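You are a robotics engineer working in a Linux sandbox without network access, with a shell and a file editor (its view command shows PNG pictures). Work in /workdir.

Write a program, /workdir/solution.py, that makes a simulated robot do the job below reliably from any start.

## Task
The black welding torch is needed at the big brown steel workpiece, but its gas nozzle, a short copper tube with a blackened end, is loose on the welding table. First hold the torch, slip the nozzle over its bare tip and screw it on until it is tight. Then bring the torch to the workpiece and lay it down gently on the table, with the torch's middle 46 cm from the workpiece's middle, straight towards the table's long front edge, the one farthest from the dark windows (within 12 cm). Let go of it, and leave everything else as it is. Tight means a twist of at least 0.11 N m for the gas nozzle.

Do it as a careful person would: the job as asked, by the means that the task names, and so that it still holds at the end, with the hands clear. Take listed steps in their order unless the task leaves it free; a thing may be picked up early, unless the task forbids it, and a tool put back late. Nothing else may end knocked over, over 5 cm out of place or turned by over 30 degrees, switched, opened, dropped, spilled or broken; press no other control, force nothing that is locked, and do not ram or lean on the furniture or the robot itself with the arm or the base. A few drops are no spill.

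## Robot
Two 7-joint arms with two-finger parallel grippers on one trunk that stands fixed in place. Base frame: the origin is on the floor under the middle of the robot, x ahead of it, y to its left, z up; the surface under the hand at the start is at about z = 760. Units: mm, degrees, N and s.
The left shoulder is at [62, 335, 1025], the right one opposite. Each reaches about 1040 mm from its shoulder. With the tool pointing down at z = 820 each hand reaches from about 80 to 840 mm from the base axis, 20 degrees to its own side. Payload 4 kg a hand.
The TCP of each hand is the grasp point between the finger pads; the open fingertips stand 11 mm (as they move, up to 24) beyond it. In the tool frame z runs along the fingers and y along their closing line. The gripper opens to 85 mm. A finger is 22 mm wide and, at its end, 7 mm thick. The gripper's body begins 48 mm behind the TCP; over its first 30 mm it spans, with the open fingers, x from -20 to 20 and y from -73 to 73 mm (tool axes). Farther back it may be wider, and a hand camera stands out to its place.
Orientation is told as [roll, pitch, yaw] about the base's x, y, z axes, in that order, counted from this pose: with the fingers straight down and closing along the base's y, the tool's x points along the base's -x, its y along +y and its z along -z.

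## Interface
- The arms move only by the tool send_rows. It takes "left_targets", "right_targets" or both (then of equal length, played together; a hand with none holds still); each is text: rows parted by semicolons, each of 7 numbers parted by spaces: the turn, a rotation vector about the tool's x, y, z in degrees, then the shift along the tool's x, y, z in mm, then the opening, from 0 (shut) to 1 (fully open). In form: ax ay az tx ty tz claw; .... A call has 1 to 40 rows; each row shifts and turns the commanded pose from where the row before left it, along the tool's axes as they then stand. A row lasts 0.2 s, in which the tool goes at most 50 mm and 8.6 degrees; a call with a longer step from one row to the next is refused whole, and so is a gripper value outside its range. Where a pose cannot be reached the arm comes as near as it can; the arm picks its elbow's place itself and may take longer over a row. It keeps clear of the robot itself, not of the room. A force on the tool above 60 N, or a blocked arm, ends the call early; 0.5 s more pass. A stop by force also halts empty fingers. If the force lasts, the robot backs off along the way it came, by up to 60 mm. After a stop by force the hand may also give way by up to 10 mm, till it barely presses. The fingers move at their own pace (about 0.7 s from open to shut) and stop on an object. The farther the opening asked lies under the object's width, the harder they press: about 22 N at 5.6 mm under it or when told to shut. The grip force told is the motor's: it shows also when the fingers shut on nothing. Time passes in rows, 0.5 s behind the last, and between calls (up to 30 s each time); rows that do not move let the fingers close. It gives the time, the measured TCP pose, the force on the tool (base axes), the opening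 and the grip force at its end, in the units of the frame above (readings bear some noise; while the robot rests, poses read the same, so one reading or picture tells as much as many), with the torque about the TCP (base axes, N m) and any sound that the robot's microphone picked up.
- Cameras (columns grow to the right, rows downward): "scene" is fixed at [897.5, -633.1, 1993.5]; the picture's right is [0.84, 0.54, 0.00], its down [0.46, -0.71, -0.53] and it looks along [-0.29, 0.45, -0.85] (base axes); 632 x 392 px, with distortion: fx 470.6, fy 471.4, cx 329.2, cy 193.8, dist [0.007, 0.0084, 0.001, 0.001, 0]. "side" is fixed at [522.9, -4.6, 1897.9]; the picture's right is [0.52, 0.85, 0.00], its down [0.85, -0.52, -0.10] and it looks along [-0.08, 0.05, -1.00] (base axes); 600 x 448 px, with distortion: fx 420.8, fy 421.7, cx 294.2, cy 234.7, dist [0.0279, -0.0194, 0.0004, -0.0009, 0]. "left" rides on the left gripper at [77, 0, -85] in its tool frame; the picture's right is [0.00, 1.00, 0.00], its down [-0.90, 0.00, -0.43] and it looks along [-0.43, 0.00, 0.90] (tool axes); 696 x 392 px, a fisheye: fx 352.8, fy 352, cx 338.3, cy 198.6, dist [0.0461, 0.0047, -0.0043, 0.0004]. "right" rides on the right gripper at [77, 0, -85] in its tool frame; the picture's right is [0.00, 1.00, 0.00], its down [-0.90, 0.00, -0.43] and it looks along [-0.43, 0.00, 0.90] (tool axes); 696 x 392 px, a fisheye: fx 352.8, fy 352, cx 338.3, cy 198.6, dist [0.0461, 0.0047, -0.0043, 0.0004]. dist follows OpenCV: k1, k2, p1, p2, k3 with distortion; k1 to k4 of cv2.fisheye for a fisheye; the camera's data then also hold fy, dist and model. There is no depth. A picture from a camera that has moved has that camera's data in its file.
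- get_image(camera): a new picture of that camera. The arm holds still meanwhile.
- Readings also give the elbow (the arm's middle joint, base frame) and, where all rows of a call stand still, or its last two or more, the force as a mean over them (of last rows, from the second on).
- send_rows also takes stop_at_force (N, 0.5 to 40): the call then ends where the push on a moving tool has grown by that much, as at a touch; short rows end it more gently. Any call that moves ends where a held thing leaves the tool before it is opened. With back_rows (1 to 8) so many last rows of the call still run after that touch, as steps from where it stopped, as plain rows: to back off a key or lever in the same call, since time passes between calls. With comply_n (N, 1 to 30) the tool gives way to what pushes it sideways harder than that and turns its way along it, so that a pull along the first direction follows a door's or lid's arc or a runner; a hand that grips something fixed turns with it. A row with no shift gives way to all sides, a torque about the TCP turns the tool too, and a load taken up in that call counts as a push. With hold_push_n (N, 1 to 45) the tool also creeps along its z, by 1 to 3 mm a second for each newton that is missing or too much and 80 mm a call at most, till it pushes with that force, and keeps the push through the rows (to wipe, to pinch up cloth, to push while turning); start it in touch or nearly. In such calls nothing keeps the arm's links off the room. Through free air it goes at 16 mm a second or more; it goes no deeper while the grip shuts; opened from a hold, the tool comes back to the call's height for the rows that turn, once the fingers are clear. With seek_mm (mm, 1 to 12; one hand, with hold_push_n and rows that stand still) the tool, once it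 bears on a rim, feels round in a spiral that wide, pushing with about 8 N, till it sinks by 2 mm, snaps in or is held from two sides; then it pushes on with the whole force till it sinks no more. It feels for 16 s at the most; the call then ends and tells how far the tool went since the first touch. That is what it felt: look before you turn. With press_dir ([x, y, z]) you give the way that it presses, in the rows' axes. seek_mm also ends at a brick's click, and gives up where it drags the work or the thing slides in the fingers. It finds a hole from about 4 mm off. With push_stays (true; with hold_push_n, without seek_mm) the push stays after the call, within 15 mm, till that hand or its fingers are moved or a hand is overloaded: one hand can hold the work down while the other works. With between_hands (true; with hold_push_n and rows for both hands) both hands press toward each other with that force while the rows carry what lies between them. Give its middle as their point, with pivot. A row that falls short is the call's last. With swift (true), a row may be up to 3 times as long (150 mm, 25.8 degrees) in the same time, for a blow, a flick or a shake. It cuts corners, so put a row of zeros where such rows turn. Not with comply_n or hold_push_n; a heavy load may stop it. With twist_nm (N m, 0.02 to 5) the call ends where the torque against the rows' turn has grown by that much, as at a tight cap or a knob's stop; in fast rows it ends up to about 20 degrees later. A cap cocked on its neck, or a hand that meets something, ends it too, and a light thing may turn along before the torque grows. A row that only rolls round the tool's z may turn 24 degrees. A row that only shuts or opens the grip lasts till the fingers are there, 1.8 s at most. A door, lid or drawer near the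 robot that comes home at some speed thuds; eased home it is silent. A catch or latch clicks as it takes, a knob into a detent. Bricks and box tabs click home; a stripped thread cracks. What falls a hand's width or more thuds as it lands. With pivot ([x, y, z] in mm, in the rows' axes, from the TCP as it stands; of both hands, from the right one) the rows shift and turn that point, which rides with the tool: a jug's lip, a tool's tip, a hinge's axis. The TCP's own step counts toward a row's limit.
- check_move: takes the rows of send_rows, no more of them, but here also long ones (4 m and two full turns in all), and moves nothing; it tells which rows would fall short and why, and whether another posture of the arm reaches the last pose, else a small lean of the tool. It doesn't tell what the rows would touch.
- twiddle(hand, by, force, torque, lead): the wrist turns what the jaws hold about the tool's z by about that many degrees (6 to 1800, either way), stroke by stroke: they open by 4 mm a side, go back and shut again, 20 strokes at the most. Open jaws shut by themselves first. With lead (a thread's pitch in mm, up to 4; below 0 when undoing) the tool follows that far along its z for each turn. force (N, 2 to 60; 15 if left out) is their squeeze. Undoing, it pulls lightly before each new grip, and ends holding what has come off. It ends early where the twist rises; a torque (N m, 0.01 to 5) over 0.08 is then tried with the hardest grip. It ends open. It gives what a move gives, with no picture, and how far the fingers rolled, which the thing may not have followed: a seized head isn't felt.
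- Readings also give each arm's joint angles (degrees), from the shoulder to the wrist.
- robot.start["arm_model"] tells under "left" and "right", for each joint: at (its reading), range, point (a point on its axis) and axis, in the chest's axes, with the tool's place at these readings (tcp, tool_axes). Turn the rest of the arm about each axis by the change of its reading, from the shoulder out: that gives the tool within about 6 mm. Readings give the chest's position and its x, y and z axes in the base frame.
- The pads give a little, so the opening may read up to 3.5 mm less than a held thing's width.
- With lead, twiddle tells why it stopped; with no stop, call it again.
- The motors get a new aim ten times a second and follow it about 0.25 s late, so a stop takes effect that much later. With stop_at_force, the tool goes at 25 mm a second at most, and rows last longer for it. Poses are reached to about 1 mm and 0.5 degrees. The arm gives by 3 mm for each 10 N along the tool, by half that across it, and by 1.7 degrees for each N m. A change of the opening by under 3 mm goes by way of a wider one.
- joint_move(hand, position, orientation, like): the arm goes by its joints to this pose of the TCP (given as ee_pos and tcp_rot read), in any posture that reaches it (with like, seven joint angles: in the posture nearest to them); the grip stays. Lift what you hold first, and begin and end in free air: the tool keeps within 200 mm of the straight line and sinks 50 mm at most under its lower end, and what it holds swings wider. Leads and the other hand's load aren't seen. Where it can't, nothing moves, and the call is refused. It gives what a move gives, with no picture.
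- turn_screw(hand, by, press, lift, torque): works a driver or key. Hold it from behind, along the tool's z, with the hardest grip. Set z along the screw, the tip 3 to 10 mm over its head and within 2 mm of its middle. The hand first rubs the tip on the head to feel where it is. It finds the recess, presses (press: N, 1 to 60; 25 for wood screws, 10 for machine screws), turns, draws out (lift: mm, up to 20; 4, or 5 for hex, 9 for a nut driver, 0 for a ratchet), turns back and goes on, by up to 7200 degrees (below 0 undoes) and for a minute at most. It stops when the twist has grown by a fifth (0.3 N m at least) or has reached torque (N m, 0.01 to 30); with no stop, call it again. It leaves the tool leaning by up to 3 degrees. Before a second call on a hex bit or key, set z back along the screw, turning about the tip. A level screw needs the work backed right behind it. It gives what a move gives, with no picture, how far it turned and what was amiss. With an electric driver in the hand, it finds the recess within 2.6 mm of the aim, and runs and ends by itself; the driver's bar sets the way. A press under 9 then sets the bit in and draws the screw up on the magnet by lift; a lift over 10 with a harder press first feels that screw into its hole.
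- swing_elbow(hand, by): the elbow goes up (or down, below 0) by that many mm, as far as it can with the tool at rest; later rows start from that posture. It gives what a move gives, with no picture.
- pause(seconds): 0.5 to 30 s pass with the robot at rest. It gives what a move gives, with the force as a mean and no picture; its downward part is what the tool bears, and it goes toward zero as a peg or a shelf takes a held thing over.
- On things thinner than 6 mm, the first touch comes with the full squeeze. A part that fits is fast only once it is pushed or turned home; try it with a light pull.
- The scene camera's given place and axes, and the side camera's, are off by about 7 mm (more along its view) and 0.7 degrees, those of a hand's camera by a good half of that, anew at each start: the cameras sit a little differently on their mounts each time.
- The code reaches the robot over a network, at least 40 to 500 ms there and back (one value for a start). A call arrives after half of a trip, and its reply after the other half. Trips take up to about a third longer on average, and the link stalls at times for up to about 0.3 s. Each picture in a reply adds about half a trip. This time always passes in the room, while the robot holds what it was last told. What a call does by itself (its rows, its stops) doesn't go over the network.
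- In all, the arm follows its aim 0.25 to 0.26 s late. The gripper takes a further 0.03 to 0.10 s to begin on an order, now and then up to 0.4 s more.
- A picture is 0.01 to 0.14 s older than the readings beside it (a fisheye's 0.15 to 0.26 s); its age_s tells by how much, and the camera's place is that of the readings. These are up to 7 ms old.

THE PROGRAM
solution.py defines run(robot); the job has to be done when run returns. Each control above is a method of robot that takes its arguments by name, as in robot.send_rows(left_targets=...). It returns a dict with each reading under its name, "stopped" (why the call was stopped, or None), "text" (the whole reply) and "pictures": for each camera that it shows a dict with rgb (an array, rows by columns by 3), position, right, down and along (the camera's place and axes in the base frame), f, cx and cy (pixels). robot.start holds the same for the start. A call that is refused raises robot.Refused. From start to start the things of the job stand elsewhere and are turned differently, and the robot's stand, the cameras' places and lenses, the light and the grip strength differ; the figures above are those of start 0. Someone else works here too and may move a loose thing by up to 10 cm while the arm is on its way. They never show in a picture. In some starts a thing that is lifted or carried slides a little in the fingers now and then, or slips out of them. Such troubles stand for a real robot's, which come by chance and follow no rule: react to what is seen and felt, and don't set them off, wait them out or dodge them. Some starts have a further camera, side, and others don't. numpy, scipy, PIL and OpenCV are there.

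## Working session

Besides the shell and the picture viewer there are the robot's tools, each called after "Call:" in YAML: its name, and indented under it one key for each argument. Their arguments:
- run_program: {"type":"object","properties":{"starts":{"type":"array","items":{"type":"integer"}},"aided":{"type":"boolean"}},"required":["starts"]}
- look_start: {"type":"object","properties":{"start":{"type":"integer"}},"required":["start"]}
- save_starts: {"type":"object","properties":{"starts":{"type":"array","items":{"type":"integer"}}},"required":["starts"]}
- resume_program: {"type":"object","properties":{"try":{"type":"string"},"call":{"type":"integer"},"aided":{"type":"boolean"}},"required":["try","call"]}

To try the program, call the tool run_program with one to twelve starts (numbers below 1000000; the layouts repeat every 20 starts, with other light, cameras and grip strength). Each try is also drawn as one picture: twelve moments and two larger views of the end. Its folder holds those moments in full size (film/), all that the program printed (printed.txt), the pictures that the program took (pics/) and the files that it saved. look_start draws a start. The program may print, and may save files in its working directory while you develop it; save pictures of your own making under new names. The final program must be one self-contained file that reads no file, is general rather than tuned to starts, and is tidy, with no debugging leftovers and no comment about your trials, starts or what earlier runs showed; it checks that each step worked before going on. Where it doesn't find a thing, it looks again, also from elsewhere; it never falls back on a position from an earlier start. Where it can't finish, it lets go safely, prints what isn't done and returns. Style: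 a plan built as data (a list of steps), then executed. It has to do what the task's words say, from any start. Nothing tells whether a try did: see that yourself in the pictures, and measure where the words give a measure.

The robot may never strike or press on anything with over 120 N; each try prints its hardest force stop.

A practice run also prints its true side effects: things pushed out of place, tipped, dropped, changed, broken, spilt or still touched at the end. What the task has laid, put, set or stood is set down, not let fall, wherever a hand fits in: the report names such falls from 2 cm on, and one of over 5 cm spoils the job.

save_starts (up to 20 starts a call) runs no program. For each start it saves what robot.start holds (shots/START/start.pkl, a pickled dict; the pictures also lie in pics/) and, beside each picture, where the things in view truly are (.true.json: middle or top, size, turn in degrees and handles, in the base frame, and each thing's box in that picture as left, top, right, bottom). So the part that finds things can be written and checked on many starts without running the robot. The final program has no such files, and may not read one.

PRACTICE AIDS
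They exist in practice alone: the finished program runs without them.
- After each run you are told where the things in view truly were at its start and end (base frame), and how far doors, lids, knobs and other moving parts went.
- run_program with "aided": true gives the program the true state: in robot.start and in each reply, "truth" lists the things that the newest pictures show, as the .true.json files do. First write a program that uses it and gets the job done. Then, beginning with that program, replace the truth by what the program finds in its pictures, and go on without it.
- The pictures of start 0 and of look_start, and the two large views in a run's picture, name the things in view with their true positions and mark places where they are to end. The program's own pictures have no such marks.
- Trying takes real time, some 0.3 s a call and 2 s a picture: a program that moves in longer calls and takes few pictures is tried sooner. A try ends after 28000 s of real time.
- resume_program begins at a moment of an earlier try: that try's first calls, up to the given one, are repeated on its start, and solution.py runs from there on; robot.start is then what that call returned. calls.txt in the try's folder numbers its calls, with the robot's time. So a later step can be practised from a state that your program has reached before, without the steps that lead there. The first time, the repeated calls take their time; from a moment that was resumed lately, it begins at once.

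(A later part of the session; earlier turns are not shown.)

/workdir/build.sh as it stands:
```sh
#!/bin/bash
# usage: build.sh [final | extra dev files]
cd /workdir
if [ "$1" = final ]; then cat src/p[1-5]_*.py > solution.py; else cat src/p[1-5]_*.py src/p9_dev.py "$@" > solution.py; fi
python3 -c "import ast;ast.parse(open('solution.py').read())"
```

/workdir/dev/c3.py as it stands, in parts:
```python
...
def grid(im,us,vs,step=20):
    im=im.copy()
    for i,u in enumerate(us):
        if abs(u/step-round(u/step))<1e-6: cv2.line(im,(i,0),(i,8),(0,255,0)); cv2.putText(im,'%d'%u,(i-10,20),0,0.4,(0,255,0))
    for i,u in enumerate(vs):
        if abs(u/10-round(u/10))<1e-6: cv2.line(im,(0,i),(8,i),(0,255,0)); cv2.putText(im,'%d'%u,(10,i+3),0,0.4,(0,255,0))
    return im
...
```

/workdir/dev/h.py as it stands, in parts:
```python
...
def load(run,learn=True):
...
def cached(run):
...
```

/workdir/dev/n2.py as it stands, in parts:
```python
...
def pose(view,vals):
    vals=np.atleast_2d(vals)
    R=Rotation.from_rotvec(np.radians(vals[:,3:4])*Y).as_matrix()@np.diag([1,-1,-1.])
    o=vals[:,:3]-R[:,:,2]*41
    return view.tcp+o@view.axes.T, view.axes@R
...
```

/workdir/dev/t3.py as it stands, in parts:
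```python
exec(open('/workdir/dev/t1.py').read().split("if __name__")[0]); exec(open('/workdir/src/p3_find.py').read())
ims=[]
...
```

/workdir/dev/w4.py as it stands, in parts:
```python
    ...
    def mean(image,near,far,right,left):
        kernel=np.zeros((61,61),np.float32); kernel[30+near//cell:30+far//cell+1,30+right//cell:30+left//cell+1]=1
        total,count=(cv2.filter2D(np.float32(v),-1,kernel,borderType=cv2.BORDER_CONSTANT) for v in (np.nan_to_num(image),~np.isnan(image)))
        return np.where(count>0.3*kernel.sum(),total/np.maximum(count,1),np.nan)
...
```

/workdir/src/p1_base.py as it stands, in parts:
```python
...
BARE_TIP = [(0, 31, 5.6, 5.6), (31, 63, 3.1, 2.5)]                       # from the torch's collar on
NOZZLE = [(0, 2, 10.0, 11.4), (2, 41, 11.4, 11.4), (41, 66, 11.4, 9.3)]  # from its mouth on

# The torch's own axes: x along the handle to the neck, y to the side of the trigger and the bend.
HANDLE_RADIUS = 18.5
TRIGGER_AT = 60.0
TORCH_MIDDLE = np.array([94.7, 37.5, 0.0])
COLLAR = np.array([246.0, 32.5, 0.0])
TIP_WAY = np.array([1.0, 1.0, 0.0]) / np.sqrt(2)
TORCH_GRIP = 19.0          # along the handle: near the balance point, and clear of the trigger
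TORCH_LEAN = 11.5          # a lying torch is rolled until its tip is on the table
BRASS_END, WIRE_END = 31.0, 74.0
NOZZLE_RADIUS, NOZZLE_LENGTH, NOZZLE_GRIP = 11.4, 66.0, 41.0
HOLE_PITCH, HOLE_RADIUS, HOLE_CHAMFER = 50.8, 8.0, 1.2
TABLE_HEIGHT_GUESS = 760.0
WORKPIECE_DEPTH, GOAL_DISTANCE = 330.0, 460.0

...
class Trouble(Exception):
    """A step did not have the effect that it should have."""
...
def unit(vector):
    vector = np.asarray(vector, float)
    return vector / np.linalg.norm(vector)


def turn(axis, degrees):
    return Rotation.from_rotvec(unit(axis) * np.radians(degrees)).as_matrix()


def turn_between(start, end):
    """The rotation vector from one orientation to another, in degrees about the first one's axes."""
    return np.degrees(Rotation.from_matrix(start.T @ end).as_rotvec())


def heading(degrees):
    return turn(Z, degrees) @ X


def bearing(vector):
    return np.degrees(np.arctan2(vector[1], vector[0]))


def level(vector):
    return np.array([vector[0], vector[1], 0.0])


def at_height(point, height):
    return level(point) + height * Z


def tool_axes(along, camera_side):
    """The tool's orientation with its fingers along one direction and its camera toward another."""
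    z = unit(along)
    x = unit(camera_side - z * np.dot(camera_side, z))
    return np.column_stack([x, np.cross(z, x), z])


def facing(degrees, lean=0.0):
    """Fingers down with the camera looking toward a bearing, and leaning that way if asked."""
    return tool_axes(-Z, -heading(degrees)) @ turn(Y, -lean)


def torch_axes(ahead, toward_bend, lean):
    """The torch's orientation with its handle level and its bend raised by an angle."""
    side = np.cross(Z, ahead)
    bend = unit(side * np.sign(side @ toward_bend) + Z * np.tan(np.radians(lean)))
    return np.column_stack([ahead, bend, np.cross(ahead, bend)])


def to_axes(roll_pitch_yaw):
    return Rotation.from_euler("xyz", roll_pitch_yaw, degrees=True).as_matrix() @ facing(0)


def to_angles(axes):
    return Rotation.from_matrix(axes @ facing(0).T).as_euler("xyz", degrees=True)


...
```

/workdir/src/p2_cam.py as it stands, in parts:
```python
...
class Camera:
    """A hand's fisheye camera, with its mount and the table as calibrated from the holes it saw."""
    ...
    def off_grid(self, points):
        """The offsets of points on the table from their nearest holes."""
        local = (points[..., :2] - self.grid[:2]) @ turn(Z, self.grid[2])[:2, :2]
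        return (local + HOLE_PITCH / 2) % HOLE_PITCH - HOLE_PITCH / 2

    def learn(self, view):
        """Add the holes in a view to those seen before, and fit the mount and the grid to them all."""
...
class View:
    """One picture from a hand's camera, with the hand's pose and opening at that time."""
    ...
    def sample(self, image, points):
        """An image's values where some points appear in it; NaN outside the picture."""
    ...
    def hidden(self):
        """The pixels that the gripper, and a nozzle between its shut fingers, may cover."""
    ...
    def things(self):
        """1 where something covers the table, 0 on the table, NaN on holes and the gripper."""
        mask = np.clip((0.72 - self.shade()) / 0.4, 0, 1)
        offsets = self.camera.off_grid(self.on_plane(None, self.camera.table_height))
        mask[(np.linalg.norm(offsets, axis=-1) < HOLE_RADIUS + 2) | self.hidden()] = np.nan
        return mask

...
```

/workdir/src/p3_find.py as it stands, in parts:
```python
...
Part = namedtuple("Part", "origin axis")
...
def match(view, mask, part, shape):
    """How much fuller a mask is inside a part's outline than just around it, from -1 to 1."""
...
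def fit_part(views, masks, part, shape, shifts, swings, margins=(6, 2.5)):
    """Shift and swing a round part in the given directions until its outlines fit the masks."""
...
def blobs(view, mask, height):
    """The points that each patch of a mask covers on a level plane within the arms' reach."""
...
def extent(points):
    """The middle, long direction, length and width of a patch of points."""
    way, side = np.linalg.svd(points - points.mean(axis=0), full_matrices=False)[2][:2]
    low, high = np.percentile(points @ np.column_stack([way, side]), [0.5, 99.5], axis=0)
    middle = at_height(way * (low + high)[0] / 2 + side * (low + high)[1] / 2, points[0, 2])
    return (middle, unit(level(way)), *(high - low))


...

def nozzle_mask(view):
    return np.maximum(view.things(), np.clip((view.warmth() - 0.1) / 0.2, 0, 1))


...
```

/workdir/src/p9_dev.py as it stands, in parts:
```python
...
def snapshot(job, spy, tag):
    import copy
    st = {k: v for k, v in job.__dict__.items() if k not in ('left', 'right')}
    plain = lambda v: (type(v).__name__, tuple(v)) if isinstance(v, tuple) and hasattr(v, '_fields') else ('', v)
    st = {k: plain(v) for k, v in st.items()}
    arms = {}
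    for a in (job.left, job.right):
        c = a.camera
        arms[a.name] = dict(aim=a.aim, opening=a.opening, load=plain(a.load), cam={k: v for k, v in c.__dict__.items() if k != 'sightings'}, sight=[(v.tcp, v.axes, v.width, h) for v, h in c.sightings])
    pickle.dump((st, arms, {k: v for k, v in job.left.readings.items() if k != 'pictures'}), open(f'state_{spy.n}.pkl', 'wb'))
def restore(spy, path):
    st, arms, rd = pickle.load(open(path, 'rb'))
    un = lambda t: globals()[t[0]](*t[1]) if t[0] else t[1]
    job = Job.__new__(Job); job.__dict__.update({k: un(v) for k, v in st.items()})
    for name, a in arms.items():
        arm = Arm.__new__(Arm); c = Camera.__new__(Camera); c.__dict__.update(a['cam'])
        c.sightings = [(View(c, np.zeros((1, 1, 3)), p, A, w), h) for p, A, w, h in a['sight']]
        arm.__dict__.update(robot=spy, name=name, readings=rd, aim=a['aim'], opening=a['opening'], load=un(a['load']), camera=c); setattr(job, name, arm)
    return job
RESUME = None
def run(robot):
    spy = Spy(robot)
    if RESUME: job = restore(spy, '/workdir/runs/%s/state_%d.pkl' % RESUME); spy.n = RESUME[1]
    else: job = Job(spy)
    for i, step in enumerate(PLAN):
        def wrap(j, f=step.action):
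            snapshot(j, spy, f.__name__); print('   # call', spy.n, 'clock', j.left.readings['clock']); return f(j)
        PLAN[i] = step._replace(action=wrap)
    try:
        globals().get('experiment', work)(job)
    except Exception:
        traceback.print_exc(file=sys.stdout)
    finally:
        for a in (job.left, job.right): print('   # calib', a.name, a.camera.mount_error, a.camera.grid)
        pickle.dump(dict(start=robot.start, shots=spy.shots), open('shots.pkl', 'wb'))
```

```bash
cd /workdir && cp -r src src_v1 && python3 - <<'E'
import re
p='/workdir/src/p1_base.py'; s=open(p).read()
s=s.replace('''NOZZLE = [(0, 2, 10.0, 11.4), (2, 41, 11.4, 11.4), (41, 66, 11.4, 9.3)]  # from its mouth on
''','''NOZZLE = [(0, 2, 10.0, 11.4), (2, 41, 11.4, 11.4), (41, 66, 11.4, 9.3)]  # from its mouth on
FITTED_NOZZLE = [(2, 46, 11.4, 11.4)]                                    # its copper, from the collar on

# The rings seen on the nozzle, as (distance from the mouth, radius, kind, half of the arc in view).
NOZZLE_RINGS = [(-0.3, 11.3, "edge", 60), (3.8, 11.4, "edge", 60), (15, 11.4, "edge", 60),
                (41.5, 11.3, "line", 60), (66, 9.3, "edge", 175), (66, 6.2, "edge", 175)]
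''')
s=s.replace("TORCH_GRIP = 19.0 ","TORCH_GRIP = 16.0 ")
s=s.replace("BRASS_END, WIRE_END = 31.0, 74.0","THREAD_START, BRASS_END, WIRE_END = 4.0, 31.0, 74.0")
s=s.replace("WORKPIECE_DEPTH, GOAL_DISTANCE = 330.0, 460.0","""WEB_WIDTH, WEB_SETBACK = 390.0, 150.0      # the workpiece's upright plate, behind its front edge
WEB_OFFSET = 35.0                          # the web's middle is this far left of the workpiece's""")
open(p,'w').write(s)

p='/workdir/src/p3_find.py'; s=open(p).read()
s=s[:s.index('def nozzle_mask')]+'''def stands(nozzle):
    return nozzle.axis[2] > 0.5


def find_nozzle(view):
    """The nozzle standing or lying loose on the table, known by its copper and its shape, or None."""
    table, eye, warmth = view.camera.table_height, view.pose()[0], view.warmth()
    mask = np.maximum(view.things(), np.clip((warmth - 0.1) / 0.2, 0, 1))
    warm = cv2.morphologyEx(np.uint8(warmth > 0.2), cv2.MORPH_OPEN, np.ones((3, 3))) > 0
    found, best = None, 0.62
    for points in blobs(view, warm, table + NOZZLE_RADIUS):
        copper, _, length, width = extent(points)
        if length > 130 or width < 10:
            continue
        upright = Part(at_height(copper + (eye - copper) * 8 / (eye - copper)[2], table), Z)
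        lying = max((Part(copper - 20 * heading(way), heading(way)) for way in range(0, 360, 15)),
                    key=lambda part: match(view, mask, part, NOZZLE))
        for guess, swings in ((upright, []), (lying, [np.cross(Z, lying.axis)])):
            nozzle = fit_part([view], [mask], guess, NOZZLE, [X, Y], swings)
            score = match(view, mask, nozzle, NOZZLE) - 0.04 * len(swings)
            if score > best:
                found, best = nozzle, score
    return found


def ring_images(view, blur):
    """How strongly each pixel is on an edge between two colours, and on a thin bright line."""
    red, green, blue = np.moveaxis(cv2.GaussianBlur(np.log(view.rgb + 8), (0, 0), blur), -1, 0)
    tones = np.dstack([(red + green + blue) / 3, 2 * (red - green), red - blue])
    edge = np.linalg.norm(np.dstack([cv2.Sobel(tones, -1, 1, 0), cv2.Sobel(tones, -1, 0, 1)]), axis=-1) * blur / 8
    line = np.maximum(-cv2.Sobel(tones[..., 0], -1, 0, 2), 0) * blur ** 2 / 4
    return {"edge": edge / (edge + 0.12), "line": line / (line + 0.06)}


def find_held_nozzle(views):
    """The mouth and the axes of the nozzle held end on, in the tool's axes, or None."""
    view, best = views[-1], np.zeros(4)                 # shifts in x, y and z, and the tilt about y
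    for blur, step, counts in ((1.6, 0.8, (10, 1, 10, 7)), (1.0, 0.4, (3, 3, 3, 3)), (1.0, 0.15, (3, 3, 3, 3))):
        images = [ring_images(each, blur) for each in views]
        lattice = np.reshape(np.meshgrid(*(np.arange(-count, count + 1) for count in counts)), (4, -1)).T
        trials = best + lattice * step * [1, 1, 1, 1.8]
        axes = Rotation.from_rotvec(np.radians(trials[:, 3:]) * Y).as_matrix()
        mouths = trials[:, :3] + NOZZLE_GRIP * axes[:, :, 2]
        score = np.zeros(len(trials))
        for distance, radius, kind, arc in NOZZLE_RINGS:
            ring = np.array([radius * heading(angle) - distance * Z for angle in np.linspace(-arc, arc, 36)])
            points = view.tcp + (mouths[:, None] + ring @ axes.transpose(0, 2, 1)) @ view.axes.T
            image = np.mean([each[kind] for each in images], axis=0)
            score += np.nan_to_num(view.sample(image, points)).mean(axis=1) / len(NOZZLE_RINGS)
        index = score.argmax()
        best = trials[index]
    return (mouths[index] * [1, 0, 1], axes[index]) if score[index] > 0.45 else None


def find_tip(views, guess, shape):
    """The brass and copper on the torch's neck, from its collar on, in views from several sides, or None."""
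    masks = [np.where(view.hidden(), np.nan, np.clip((view.warmth() - 0.08) / 0.2, 0, 1)) for view in views]
    side = unit(np.cross(guess.axis, Z))
    up = np.cross(side, guess.axis)
    span = np.arange(-45, 46, 3)
    offsets = np.reshape(np.meshgrid(span, span, span[10:-10:2]), (3, -1)).T @ np.array([side, up, guess.axis])
    line = guess.origin + offsets[:, None] + guess.axis * np.arange(4, shape[-1][1], 5)[:, None]
    score = np.zeros(len(offsets))
    for view, mask in zip(views, masks):
        flank = (shape[0][2] + 5.5) * unit(np.cross(guess.axis, view.pose()[0] - guess.origin))
        smooth = cv2.blur(np.nan_to_num(mask), (7, 7))
        on, left, right = (np.nan_to_num(view.sample(smooth, line + shift)) for shift in (0, flank, -flank))
        score += (on - np.maximum(left, right)).mean(axis=1)
    start = Part(guess.origin + offsets[score.argmax()], guess.axis)
    tip = fit_part(views, masks, start, shape, [X, Y, Z], [side, up], margins=(8, 4, 2.5))
    scores = [match(view, mask, tip, shape) for view, mask in zip(views, masks)]
    return tip if sum(score > 0.35 for score in scores) >= 2 else None


def find_workpiece(view):
    """The middle of the big workpiece, where the rows of holes end at a rusty plate, or None."""
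    back = heading(view.camera.grid[2])
    side = np.cross(Z, back)
    light, warmth = (np.where(view.hidden(), np.nan, cv2.blur(image, (3, 3)))
                     for image in (view.rgb.mean(axis=-1), view.warmth()))
    steps = np.arange(-25, 26) * HOLE_PITCH
    holes = at_height(view.camera.grid, view.camera.table_height) + steps[:, None, None] * back + steps[:, None] * side
    beside = np.minimum(*(view.sample(light, holes + way * HOLE_PITCH / 2) for way in (side, -side)))
    shade, rusty = view.sample(light, holes) / (beside + 1), view.sample(warmth, holes) > 0.07
    last = (shade[:-6] < 0.7) & (shade[1:-5] > 0.7) & (shade[2:-4] > 0.7) & (rusty[5:-1] | rusty[6:])
    if last.sum() < 4:
        return None
    foot = np.median(holes[:-6][last], axis=0) + (HOLE_PITCH / 2 + WEB_SETBACK) * back
    across = np.arange(-400, 401, 5)
    web = view.sample(warmth, foot + np.arange(55, 116, 10)[:, None, None] * back + across[:, None] * side)
    fit = np.convolve(np.nan_to_num(np.clip(web.mean(axis=0) / 0.06 - 1, -1, 1)), np.ones(int(WEB_WIDTH / 5)), "same")
    if fit.max() < 0.5 * WEB_WIDTH / 5:
        return None
    return foot + (across[fit > fit.max() - 2].mean() - WEB_OFFSET) * side


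'''
open(p,'w').write(s)
E
cat > src/p4_arm.py <<'E'
# ---------------------------------------------------------------------------------------------
# Arms

SHOULDER = np.array([60.0, 335.0, 1025.0])        # the left one; the right one is its mirror image
WAITING = np.array([430.0, 400.0, 1060.0])
HAND_LENGTH, ARM_LENGTH = 310.0, 730.0            # from the TCP to the wrist, and on to the shoulder
CLEAR_HEIGHT = 150.0                              # over the table
FINGERS_DOWN = {"left": [0, 30, -25, 78, 14, 82], "right": [-25, 30, -50, 82, 24, 85]}   # joints 1 to 6
FINGERS_LEVEL = [-15, 45, -8, 110, -78, 84, 110]  # the left arm, elbow high, fingers toward the right

Load = namedtuple("Load", "name width origin axes")    # a held thing, in the tool's axes


class Arm:
    """One arm with its gripper and camera. The readings are shared with the other arm."""

    def __init__(self, robot, name, readings):
        self.robot, self.name, self.readings = robot, name, readings
        self.side = 1 if name == "left" else -1
        self.shoulder = SHOULDER * [1, self.side, 1]
        self.aim = (self.tcp, self.axes)
        self.opening = 1.0
        self.load = self.other = None
        self.camera = Camera(readings["pictures"][name], self.tcp, self.axes)
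        self.first_view = self.view_of(readings)

    def reading(self, name):
        return np.array(self.readings[f"{self.name}_{name}"], float)

    @property
    def tcp(self):
        return self.reading("ee_pos")

    @property
    def axes(self):
        return to_axes(self.reading("tcp_rot"))

    @property
    def width(self):
        return float(self.reading("grip_width"))

    def holds(self, name):
        return self.load is not None and self.load.name == name

    def has_dropped(self):
        return self.load is not None and self.width < self.load.width - 6

    def wrist_roll(self, place, axes):
        """About where the last joint stands at a pose with the fingers down."""
        yaw = bearing(axes[:, 2] - axes[:, 0]) - bearing(place - self.shoulder)
        return ((168 - yaw if self.name == "left" else 155 + yaw) + 180) % 360 - 180

    def within_reach(self, place, axes, spare=12.0):
        """A place, drawn in toward the shoulder as far as the arm's length requires."""
        wrist = place - HAND_LENGTH * axes[:, 2] - self.shoulder
        excess = np.linalg.norm(level(wrist)) - np.sqrt((ARM_LENGTH - spare) ** 2 - wrist[2] ** 2)
        return place - max(excess, 0) * unit(level(wrist))

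    def reaches(self, place, axes):
        return np.allclose(self.within_reach(place, axes, 0), place) and abs(self.wrist_roll(place, axes)) < 155

    def call(self, control, **arguments):
        try:
            reply = getattr(self.robot, control)(**arguments)
        except self.robot.Refused as refusal:
            raise Trouble(f"{control} was refused: {refusal}") from refusal
        self.readings.update(reply)
        if reply.get("stopped") or control in ("joint_move", "twiddle"):
            self.aim = (self.tcp, self.axes)
        for arm in (self, self.other):
            if arm.has_dropped():
                self.aim = (self.tcp, self.axes)
                raise Trouble(f"the {arm.load.name} slipped out of the {arm.name} hand")
        return reply

    def send(self, rows, **options):
        """Play rows of turns and shifts; False if they were stopped early."""
        for first in range(0, len(rows), 40):
            text = ";".join(" ".join(f"{value:.3f}" for value in (*row, self.opening)) for row in rows[first:first + 40])
            if self.call("send_rows", **{f"{self.name}_targets": text}, **options)["stopped"]:
                return False
        return True

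    def move(self, place, axes=None, step=40, swing=8, rest=0, **options):
        """Go straight to a pose. With a stop among the options, tell whether it was reached untouched."""
        start, start_axes = self.aim
        axes = start_axes if axes is None else axes
        rotation = turn_between(start_axes, axes)
        count = int(np.ceil(max(np.linalg.norm(place - start) / step, np.linalg.norm(rotation) / swing, 1e-3)))
        rows = []
        for done in np.arange(count) / count:
            current = start_axes @ Rotation.from_rotvec(np.radians(rotation) * done).as_matrix()
            rows.append(np.r_[rotation, current.T @ (place - start)] / count)
        if not self.send(rows + [np.zeros(6)] * rest, **options):
            if options:
                return False
            raise Trouble(f"the {self.name} arm was stopped: {self.readings['stopped']}")
        # Rows count from the pose last commanded, which the readings show only with some scatter.
        error, tilt = self.tcp - place, turn_between(axes, self.axes)
        if np.linalg.norm(error) > 15 or np.linalg.norm(tilt) > 6:
            self.aim = (self.tcp, self.axes)
            raise Trouble(f"the {self.name} arm fell short")
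        share = 0.3 if np.linalg.norm(error) < 2 else 0.7
        self.aim = (place + share * error, axes @ Rotation.from_rotvec(np.radians(tilt) * share).as_matrix())
        return True

    def rise(self, height=CLEAR_HEIGHT):
        """Go up to at least a height over the table."""
        place = at_height(self.aim[0], self.camera.table_height + height)
        if self.tcp[2] < place[2] - 5:
            self.move(self.within_reach(place, self.aim[1]), step=25)

    def travel(self, place, axes):
        """Go by the joints through free air, into a posture with the elbow high."""
        like = FINGERS_DOWN[self.name] + [float(np.clip(self.wrist_roll(place, axes), -170, 170))]
        self.rise()
        reply = self.call("joint_move", hand=self.name, position=self.within_reach(place, axes).tolist(),
                          orientation=to_angles(axes).tolist(), like=FINGERS_LEVEL if axes[2, 2] > -0.6 else like)
        if reply["stopped"]:
            raise Trouble(f"the {self.name} arm was stopped: {reply['stopped']}")

    def park(self):
        """Get an empty hand out of the other one's way."""
        place = WAITING * [1, self.side, 1]
        if self.load is None and np.linalg.norm(self.tcp - place) > 30:
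            self.travel(place, facing(90))

    def open(self, opening=1.0):
        self.load, self.opening = None, opening
        self.send([np.zeros(6)])

    def withdraw(self):
        """Let go, and draw the fingers back until they are clear."""
        self.open()
        if self.axes[2, 2] > -0.6:
            self.move(self.aim[0] - 100 * self.aim[1][:, 2], step=25)
        self.rise()

    def grip(self, name, width, origin, axes):
        """Shut the fingers on a thing of a known width and pose."""
        self.opening = 0.0
        self.send([np.zeros(6)])
        if abs(self.width - width) > 3:
            raise Trouble(f"the {self.name} hand did not close on the {name}")
        self.load = Load(name, self.width, self.axes.T @ (origin - self.tcp) * [1, 0, 1], self.axes.T @ axes)

    def load_pose(self):
        return self.tcp + self.axes @ self.load.origin, self.axes @ self.load.axes

    def pose_for(self, origin, axes):
        """The tool's pose that puts the held thing at a pose."""
        tool = axes @ self.load.axes.T
        return origin - tool @ self.load.origin, tool

    def force(self):
        self.call("pause", seconds=0.6)
        return self.reading("mean force")

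    def view_of(self, reply):
        return View(self.camera, reply["pictures"][self.name]["rgb"], self.tcp, self.axes, self.width)

    def look(self):
        self.call("pause", seconds=0.5)
        view = self.view_of(self.call("get_image", camera=self.name))
        self.camera.learn(view)
        return view


E
cat > src/p5_job.py <<'E'
# ---------------------------------------------------------------------------------------------
# Finding, taking and setting down

# Places that the arms reach well, with heights counted from the table.
WORK_SPOT = np.array([470.0, -77.0, 200.0])     # the torch's collar while the nozzle is fitted
PASS_SPOT = np.array([590.0, 10.0, 0.0])        # the torch's handle, on its way from hand to hand
STAND_SPOT = np.array([570.0, 60.0, 0.0])       # the nozzle, when it has to be set down
SEARCH_SPOTS = [(500, -40), (500, -330), (750, -250), (500, 40), (500, 330), (750, 250)]
LOOKOUTS = [((620, 330, 390), 0), ((660, 240, 390), 10), ((580, 430, 370), -12), ((560, 120, 370), -10),
            ((520, 330, 400), 25), ((520, 60, 370), -40)]                   # place and bearing
PASS_BEARING, FINAL_BEARING = 115.0, 70.0
CARRY_HEIGHT = 120.0
STAND_UP_LEAN = 25.0

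GOAL_DISTANCE, GOAL_TOLERANCE = 460.0, 95.0
TIGHT_TWIST, THREAD_LEAD, LEAST_TURN = 0.17, 1.25, 330.0
MOST_STEPS, MOST_TROUBLES = 60, 10

FINDERS = {"nozzle": find_nozzle, "torch": find_torch}


class Job:
    """What is known and what has been done so far."""

    def __init__(self, robot):
        readings = dict(robot.start)
        self.left, self.right = Arm(robot, "left", readings), Arm(robot, "right", readings)
        self.left.other, self.right.other = self.right, self.left
        self.goal = None
        self.seen = dict.fromkeys(FINDERS)      # each thing's pose on the table, if known
        self.near = dict.fromkeys(FINDERS)      # where to begin looking for it otherwise
        self.tip = None                         # the held torch's collar and the way its tip points
        self.turned = 0.0                       # how far the nozzle has been screwed on
        self.tight = False

    @property
    def table(self):
        return self.left.camera.table_height

    def nearer_arm(self, point):
        return self.left if point[1] > 0 else self.right

    def notice(self, name, view):
        self.seen[name] = FINDERS[name](view)
        if self.seen[name] is not None:
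            self.near[name] = self.seen[name].origin
        return self.seen[name]


def survey(job):
    """Calibrate the cameras on the table, find the workpiece and work out where the torch is to go."""
    left, right = job.left, job.right
    left.camera.learn(left.first_view)
    found = []
    for place, way in LOOKOUTS:
        left.travel(np.array(place) + job.table * Z, facing(way, 38))
        view = left.look()
        middle = None if left.camera.grid is None else find_workpiece(view)
        agreeing = [each for each in found if middle is not None and np.linalg.norm(each - middle) < 60]
        if agreeing:
            break
        found += [] if middle is None else [middle]
    else:
        raise Trouble("the workpiece was not seen alike from two places")
    right.camera.grid, right.camera.grid_is_known = left.camera.grid, True
    right.camera.learn(right.first_view)
    right.park()
    views = [right.look(), right.first_view, left.first_view]
    for name in FINDERS:
        any(job.notice(name, view) for view in views)
    # The robot stands at the table's front edge, and the rows of holes run square to that edge.
    job.goal = (middle + agreeing[0]) / 2 - GOAL_DISTANCE * heading(left.camera.grid[2])


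def search(job, name):
    """Look for a thing from several sides, where it last was and then all over the table."""
    spots = [] if job.near[name] is None else [job.near[name]]
    for spot in spots + SEARCH_SPOTS:
        spot = at_height(spot, job.table + 200)
        arm = job.nearer_arm(spot)
        if arm.load:
            continue
        arm.other.park()
        for way in bearing(spot - arm.shoulder) + arm.side * np.array([50, 130, -50]):
            arm.travel(spot - 90 * heading(way), facing(way))
            if job.notice(name, arm.look()):
                return
    raise Trouble(f"the {name} was not found")


def come_down_on(job, arm, name, grip_on, width):
    """Bring the open fingers around a thing in stages, looking at it anew each time."""
    arm.other.park()
    place, axes = grip_on(job.seen[name])
    arm.travel(place + 140 * Z + 40 * level(axes[:, 0]), axes)
    for stage in range(4):
        if job.notice(name, arm.look()) is None:
            raise Trouble(f"the {name} is not where it was seen")
        earlier, (place, axes) = place, grip_on(job.seen[name])
        if not arm.reaches(place, axes):
            raise Trouble(f"the {name} is out of the {arm.name} hand's reach")
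        if stage and np.linalg.norm(place - earlier) < 6:
            break
        arm.move(arm.within_reach(place + 55 * Z, axes, 0), axes)
    else:
        raise Trouble(f"the {name} does not keep still")
    arm.opening = (width + 32) / 85
    if not arm.move(place, axes, stop_at_force=6):
        raise Trouble(f"the {arm.name} hand touched something on its way down to the {name}")
    return job.seen[name]


def nozzle_grip(arm, nozzle, lean=0.0):
    """The tool's pose to take a standing nozzle end on, or a lying one across its middle."""
    if stands(nozzle):
        return nozzle.origin + NOZZLE_GRIP * Z, facing(90 * arm.side)
    axes = facing(bearing(-nozzle.axis), lean)
    place = nozzle.origin + 30 * nozzle.axis + (15.0 if lean else 13.5) * axes[:, 2] / axes[2, 2]
    if not lean and abs(arm.wrist_roll(place, axes)) > 90:
        axes = facing(bearing(nozzle.axis))
    return place, axes


def pick_up_nozzle(job, arm, grip_on):
    nozzle = come_down_on(job, arm, "nozzle", grip_on, 2 * NOZZLE_RADIUS)
    axes = tool_axes(-nozzle.axis, np.cross(nozzle.axis, arm.axes[:, 1]))      # z points to the mouth
    arm.grip("nozzle", 2 * NOZZLE_RADIUS, nozzle.origin, axes)
    arm.rise()


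def set_nozzle_down(job, arm):
    """Stand the held nozzle between the holes, or lay it there if the fingers are square to it."""
    camera = arm.camera
    spot = at_height(STAND_SPOT, job.table)
    spot += turn(Z, camera.grid[2]) @ level(HOLE_PITCH / 2 - camera.off_grid(spot))
    if arm.load.axes[2, 2] > 0.2:
        origin, axes = spot, tool_axes(-Z, heading(-95 * arm.side))
    else:
        origin, axes = spot + NOZZLE_RADIUS * Z, tool_axes(heading(25), arm.load_pose()[1][:, 0])
    place, tool = arm.pose_for(origin, axes)
    arm.other.park()
    arm.travel(place + 120 * Z, tool)
    arm.move(place + 12 * Z, tool, step=20)
    arm.move(place - 1.5 * Z, tool, step=2, stop_at_force=3)
    arm.withdraw()
    job.seen["nozzle"], job.near["nozzle"] = Part(origin, -axes[:, 2]), origin


def torch_grip(torch):
    return torch.origin + TORCH_GRIP * torch.axes[:, 0] + 4.5 * Z, facing(bearing(torch.axes[:, 0]))


def pick_up_torch(job, arm):
    torch = come_down_on(job, arm, "torch", torch_grip, 2 * HANDLE_RADIUS)
    arm.grip("torch", 2 * HANDLE_RADIUS, *torch)


def carry_torch(arm, point, place, way, lean):
    """Bring a point of the held torch to a place, with the handle level along a bearing."""
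    axes = torch_axes(heading(way), heading(way + 90 * np.sign(arm.load_pose()[1][2, 2])), lean)
    place, axes = arm.pose_for(place - axes @ point, axes)
    arm.move(arm.within_reach(place, axes), axes, step=25, swing=5)


def lay_torch_down(job, arm, point, place, way):
    """Carry the held torch until a point of it is over a place, and lay it on the table there."""
    arm.rise(CARRY_HEIGHT)
    carry_torch(arm, point, at_height(place, job.table + CARRY_HEIGHT), way, -TORCH_LEAN)
    resting = at_height(arm.aim[0], job.table + HANDLE_RADIUS + 4.5)
    arm.move(resting + 35 * Z, step=20)
    for _ in range(3):
        if arm.move(resting, step=4, stop_at_force=12) or arm.tcp[2] < resting[2] + 10:
            break
    job.near["torch"] = arm.load_pose()[0]
    arm.withdraw()
    job.notice("torch", arm.look())


# ---------------------------------------------------------------------------------------------
# The steps of the job

def stand_nozzle_up(job):
    """Stand a fallen nozzle up, after moving it nearer or turning it if the left hand cannot reach it."""
    nozzle = job.seen["nozzle"]
    if job.left.reaches(*nozzle_grip(job.left, nozzle, STAND_UP_LEAN)):
        arm, lean = job.left, STAND_UP_LEAN
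    else:
        arm, lean = job.nearer_arm(nozzle.origin), 0.0
    pick_up_nozzle(job, arm, lambda nozzle: nozzle_grip(arm, nozzle, lean))
    set_nozzle_down(job, arm)


def stand_by(job):
    """Bring the left hand beside the work spot, with its fingers pointing at it."""
    job.left.travel(WORK_SPOT + [0, 270, job.table + 20], tool_axes(-Y, X + Z))


def take_nozzle(job):
    def end_on(nozzle):
        if not stands(nozzle):
            raise Trouble("the nozzle has fallen over")
        return nozzle_grip(job.left, nozzle)

    pick_up_nozzle(job, job.left, end_on)
    stand_by(job)


def hold_torch(job):
    """Take the torch in the right hand and hold it up with its tip pointing to the left."""
    job.tip = None
    pick_up_torch(job, job.right)
    job.right.rise(WORK_SPOT[2])
    bent_left = job.right.load_pose()[1][2, 2] > 0
    carry_torch(job.right, COLLAR, WORK_SPOT + [100 * bent_left, 0, job.table], 45 if bent_left else 135, 8.5)


def in_line(tip, distance, roll):
    """A pose on the tip's axis, at a distance from the collar and facing it."""
    return tip.origin + distance * tip.axis, tool_axes(-tip.axis, Z) @ turn(Z, roll)


def sight_tip(job, shape):
    """Measure the held torch's tip with the left camera while that rolls around it; return the views."""
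    origin, axes = job.right.load_pose()
    tip, views = Part(origin + axes @ COLLAR, axes @ TIP_WAY), []
    for distance, roll in ((180, -45), (180, -135), (150, -225), (150, -290)):
        job.left.move(*in_line(tip, distance, roll))
        views.append(job.left.look())
        if len(views) >= 2:
            tip = find_tip(views, tip, shape)
            if tip is None:
                raise Trouble("the torch's tip was not seen")
    job.tip = tip
    return views


class Fitting:
    """Moves the held nozzle along the torch's tip. A gap is the distance from the collar to its mouth."""

    def __init__(self, arm, tip, roll):
        self.arm, self.tip, self.roll = arm, tip, roll
        self.offset = np.zeros(3)
        self.go(WIRE_END + 10, rest=1)
        self.free_force = arm.force()

    def go(self, gap, **options):
        origin, axes = in_line(self.tip, gap, self.roll)
        return self.arm.move(*self.arm.pose_for(origin + self.offset, axes), **options)

    def gap(self):
        return (self.arm.load_pose()[0] - self.tip.origin) @ self.tip.axis

    def feel(self, start, end, force):
        """Push or pull in small steps. Return the gap at which a force resists that, or None."""
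        way = np.sign(end - start)
        for gap in np.arange(start, end, 1.3 * way):
            self.go(gap, rest=3)
            if (self.free_force - self.arm.reading("mean force")) @ self.tip.axis * way > force:
                return gap
        return None

    def pass_shoulder(self):
        """Get the mouth over the step from the thin copper tip to the brass behind it."""
        if not self.go(BRASS_END + 5, step=2.5, stop_at_force=2.5):
            raise Trouble("the nozzle did not go over the tip")
        side = unit(np.cross(self.tip.axis, Z))
        around = [(0, 0)] + [(1.2, angle) for angle in range(0, 360, 60)] + [(2.3, angle) for angle in range(0, 360, 40)]
        for radius, angle in around:
            self.offset = radius * turn(self.tip.axis, angle) @ side
            self.go(BRASS_END + 4)
            if self.feel(BRASS_END + 1, BRASS_END - 6, 0.9) is None:
                return
            self.go(BRASS_END + 4)
        raise Trouble("the nozzle catches on the tip's shoulder")

    def start_thread(self):
        """Seat the nozzle, give it its first turn, and try with a light pull that the thread has taken."""
        self.go(THREAD_START + 5, step=2.5, stop_at_force=2.5)
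        gap = self.feel(self.gap(), THREAD_START - 9, 1.5)
        if gap is None or gap > THREAD_START + 5:
            raise Trouble("the nozzle does not seat on the thread")
        for _ in range(4):
            self.roll += 50
            gap -= THREAD_LEAD * 50 / 360
            self.go(gap)
        held_at = self.feel(gap + 1.3, gap + 8, 1.5)
        if held_at is None:
            raise Trouble("the thread has not taken")
        self.go((gap + held_at) / 2, rest=1)
        return 4 * 50.0


def draw_off(job):
    """Draw the held nozzle back off the tip. If it holds fast, it is on the thread and stays there."""
    left = job.left
    if not left.move(left.aim[0] + 100 * job.tip.axis, step=4, stop_at_force=6):
        left.open()
        job.turned = LEAST_TURN


def slip_on(job):
    """Slip the nozzle over the tip and start it on the thread."""
    left = job.left
    held = find_held_nozzle(sight_tip(job, BARE_TIP)[1:])
    if held is None:
        raise Trouble("the nozzle sits badly in the fingers")
    left.load = left.load._replace(origin=held[0], axes=held[1])
    fitting = Fitting(left, job.tip, roll=-290)
    try:
        fitting.pass_shoulder()
        job.turned = fitting.start_thread()
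    except Trouble:
        draw_off(job)
        raise
    left.open(0.45)


def screw_tight(job):
    """Twiddle the nozzle until the twist rises. Take it off again if it jams early or spins on."""
    left = job.left
    if job.tip is None:
        stand_by(job)
        sight_tip(job, FITTED_NOZZLE)
        for roll in (-190, -90):
            left.move(*in_line(job.tip, 150, roll))
    if not left.move(*in_line(job.tip, THREAD_START + NOZZLE_GRIP, -90), step=4, rest=2, stop_at_force=4):
        raise Trouble("the left hand touched something on its way to the nozzle")
    for _ in range(2):
        reply = left.call("twiddle", hand="left", by=900, force=15, torque=TIGHT_TWIST, lead=THREAD_LEAD)
        job.turned += reply["fingers rolled"]
        if reply["stopped"]:
            break
    if reply["stopped"] and "twist" not in reply["stopped"]:
        raise Trouble(f"the screwing was stopped: {reply['stopped']}")
    if reply["stopped"] and job.turned >= LEAST_TURN:
        job.tight = True
        left.withdraw()
        return
    if reply["stopped"]:
        left.call("twiddle", hand="left", by=-job.turned - 180, force=25, lead=-THREAD_LEAD)
    left.grip("nozzle", 2 * NOZZLE_RADIUS, left.tcp + NOZZLE_GRIP * left.axes[:, 2], left.axes)
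    job.turned = 0.0
    draw_off(job)
    raise Trouble("the nozzle does not screw on as it should")


def pass_over(job):
    """Lay the torch down where the left hand reaches it."""
    job.left.park()
    if not job.right.holds("torch"):
        pick_up_torch(job, job.right)
    lay_torch_down(job, job.right, np.zeros(3), PASS_SPOT, PASS_BEARING)


def deliver(job):
    pick_up_torch(job, job.left)
    lay_torch_down(job, job.left, TORCH_MIDDLE, job.goal, FINAL_BEARING)


def nozzle_in_use(job):
    return job.turned > 0 or job.left.holds("nozzle")


def nozzle_stands_ready(job):
    nozzle = job.seen["nozzle"]
    return nozzle is not None and stands(nozzle) and job.left.reaches(*nozzle_grip(job.left, nozzle))


def lying_torch(job):
    return None if job.right.holds("torch") else job.seen["torch"]


def torch_is_passed(job):
    torch = lying_torch(job)
    return torch is not None and job.left.reaches(*torch_grip(torch))


def torch_is_delivered(job):
    torch = lying_torch(job)
    return torch is not None and np.linalg.norm(level(torch.origin + torch.axes @ TORCH_MIDDLE - job.goal)) < GOAL_TOLERANCE


# ---------------------------------------------------------------------------------------------
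# The plan

# The first step that is not done is always the next one, so that lost ground is made up again.
# After a trouble, the hands set down all that they hold except what the step says to keep.
Step = namedtuple("Step", "name action is_done keep", defaults=[None])

PLAN = [
    Step("find the workpiece", survey, lambda job: job.goal is not None),
    Step("find the nozzle", lambda job: search(job, "nozzle"),
         lambda job: nozzle_in_use(job) or job.seen["nozzle"] is not None),
    Step("stand the nozzle up", stand_nozzle_up, lambda job: nozzle_in_use(job) or nozzle_stands_ready(job)),
    Step("take the nozzle", take_nozzle, nozzle_in_use),
    Step("find the torch", lambda job: search(job, "torch"), lambda job: job.seen["torch"] is not None, "nozzle"),
    Step("hold the torch", hold_torch, lambda job: job.tight or job.right.holds("torch"), "nozzle"),
    Step("slip the nozzle over the tip", slip_on, lambda job: job.turned > 0),
    Step("screw the nozzle tight", screw_tight, lambda job: job.tight),
    Step("pass the torch to the left hand", pass_over, torch_is_passed),
    Step("lay the torch down at the workpiece", deliver, torch_is_delivered),
]


def free_hands(job, keep=None):
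    """Note what has been dropped, draw the empty hands clear, and set down what the others hold."""
    for arm in (job.left, job.right):
        if arm.has_dropped():
            job.seen[arm.load.name], job.near[arm.load.name] = None, arm.tcp
            arm.load = None
    for arm in (job.left, job.right):
        if arm.load is None:
            arm.withdraw()
    for arm in (job.right, job.left):
        if arm.holds("torch"):
            arm.other.park()
            lay_torch_down(job, arm, np.zeros(3), job.seen["torch"].origin, bearing(job.seen["torch"].axes[:, 0]))
        elif arm.holds("nozzle") and keep != "nozzle":
            set_nozzle_down(job, arm)


def recover(job, keep=None):
    """Free the hands, with a few tries; False if that fails."""
    for _ in range(4):
        try:
            free_hands(job, keep)
            return True
        except Trouble as trouble:
            print(f"Trouble while freeing the hands: {trouble}")
    return False


def work(job):
    troubles = 0
    for _ in range(MOST_STEPS):
        step = next((step for step in PLAN if not step.is_done(job)), None)
        if step is None:
            return True
        print(f"Step: {step.name}")
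        try:
            step.action(job)
        except Trouble as trouble:
            print(f"Trouble: {trouble}")
            troubles += 1
            if troubles >= MOST_TROUBLES or not recover(job, step.keep):
                break
    return False


def run(robot):
    job = Job(robot)
    if work(job):
        print("Done: the nozzle is tight and the torch lies at the workpiece.")
        return
    recover(job)
    print("Not done: " + "; ".join(step.name for step in PLAN if not step.is_done(job)))
E
python3 - <<'E'
p='/workdir/src/p9_dev.py'; s=open(p).read()
s=s.replace("arm.__dict__.update(robot=spy, name=name,","arm.__dict__.update(side=1 if name=='left' else -1, shoulder=SHOULDER*[1,1 if name=='left' else -1,1], robot=spy, name=name,")
s=s.replace("setattr(job, name, arm)\n    return job","setattr(job, name, arm)\n    job.left.other, job.right.other = job.right, job.left\n    job.seen = {k: un(v) for k, v in job.seen.items()}\n    return job")
s=s.replace("    st = {k: plain(v) for k, v in st.items()}","    st['seen'] = {k: plain(v) for k, v in st['seen'].items()}\n    st = {k: plain(v) for k, v in st.items()}")
s=s.replace("        globals().get('experiment', work)(job)","        print('   # result', globals().get('experiment', work)(job), 'goal', job.goal, 'clock', job.left.readings['clock'], 'calls', spy.n)")
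s=s.replace("RESUME = None\n","""RESUME = None
def traced(name, show):
    f = globals()[name]
    def g(*a, **k):
        r = f(*a, **k); print('   #', name, None if r is None else show(r)); return r
    globals()[name] = g
traced('find_workpiece', lambda r: r - [460, 0, 0]); traced('find_tip', lambda r: (r.origin, r.axis)); traced('find_held_nozzle', lambda r: (r[0], r[1][:, 2]))
traced('find_nozzle', lambda r: (r.origin + 33 * r.axis, r.axis)); traced('find_torch', lambda r: (r.origin, round(bearing(r.axes[:, 0]), 1), 'bend', np.sign(r.axes[2, 2])))
FINDERS.update(nozzle=find_nozzle, torch=find_torch)
_feel = Fitting.feel
def feel(s, a, b, f):
    r = _feel(s, a, b, f); print('   # feel', round(a, 1), round(b, 1), s.offset, '->', r and round(r, 1), s.arm.reading('mean force') - s.free_force); return r
Fitting.feel = feel
""")
open(p,'w').write(s)
E
./build.sh && cat > dev/t5.py <<'E'
from h import *
G={0:(652,397),1:(841,341),2:(735,381),5:(760,339)}
for r in ['014_start5','015_start0','015_start1','015_start2']:
    V=cached(r); t=time.time()
    print(r,find_workpiece(V[3])[:2]-[460,0]-G[int(r[-1])],find_nozzle(V[12]),find_held_nozzle([V[19]]),time.time()-t)
    if 46 in V:
        print(find_held_nozzle([V[n] for n in (40,43,46)]), time.time()-t)
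        print(find_tip([V[n] for n in (37,40,43,46)],Part(np.array([467,-50,970.]),unit([0,1,.1])),BARE_TIP), time.time()-t)
        print('empty',find_held_nozzle([V[12]]),find_held_nozzle([V[71]]))
E
cd dev && python3 t5.py
```

```text
014_start5 [9.27 6.52] Part(origin=array([551.73,  19.55, 760.15]), axis=array([0., 0., 1.])) (array([ 0.56,  0.  , 41.54]), array([[ 1.  ,  0.  ,  0.02],
       [ 0.  ,  1.  ,  0.  ],
       [-0.02,  0.  ,  1.  ]])) 2.401538610458374
015_start0 [16.19 24.95] Part(origin=array([501.69, -30.44, 760.35]), axis=array([0., 0., 1.])) (array([-0.11,  0.  , 41.05]), array([[ 1.,  0.,  0.],
       [ 0.,  1.,  0.],
       [-0.,  0.,  1.]])) 2.199794292449951
(array([-0.37,  0.  , 40.95]), array([[ 1.,  0.,  0.],
       [ 0.,  1.,  0.],
       [-0.,  0.,  1.]])) 3.6139848232269287
Part(origin=array([470.33, -74.79, 998.83]), axis=array([-0.01,  1.  ,  0.08])) 4.192176342010498
empty None None
015_start1 [ 4.25 21.95] Part(origin=array([551.75,  19.64, 760.33]), axis=array([0., 0., 1.])) (array([ 2.02,  0.  , 41.75]), array([[ 1.  ,  0.  ,  0.01],
       [ 0.  ,  1.  ,  0.  ],
       [-0.01,  0.  ,  1.  ]])) 2.208827018737793
(array([ 1.23,  0.  , 41.4 ]), array([[ 1.  ,  0.  ,  0.05],
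       [ 0.  ,  1.  ,  0.  ],
       [-0.05,  0.  ,  1.  ]])) 3.6672768592834473
Part(origin=array([471.11, -76.  , 999.3 ]), axis=array([-0.  ,  1.  ,  0.08])) 4.211580991744995
empty None None
015_start2 [-16.16  10.05] Part(origin=array([551.56, -30.54, 760.12]), axis=array([0., 0., 1.])) (array([-0.53,  0.  , 42.3 ]), array([[ 1.  ,  0.  ,  0.01],
       [ 0.  ,  1.  ,  0.  ],
       [-0.01,  0.  ,  1.  ]])) 2.0625381469726562
```

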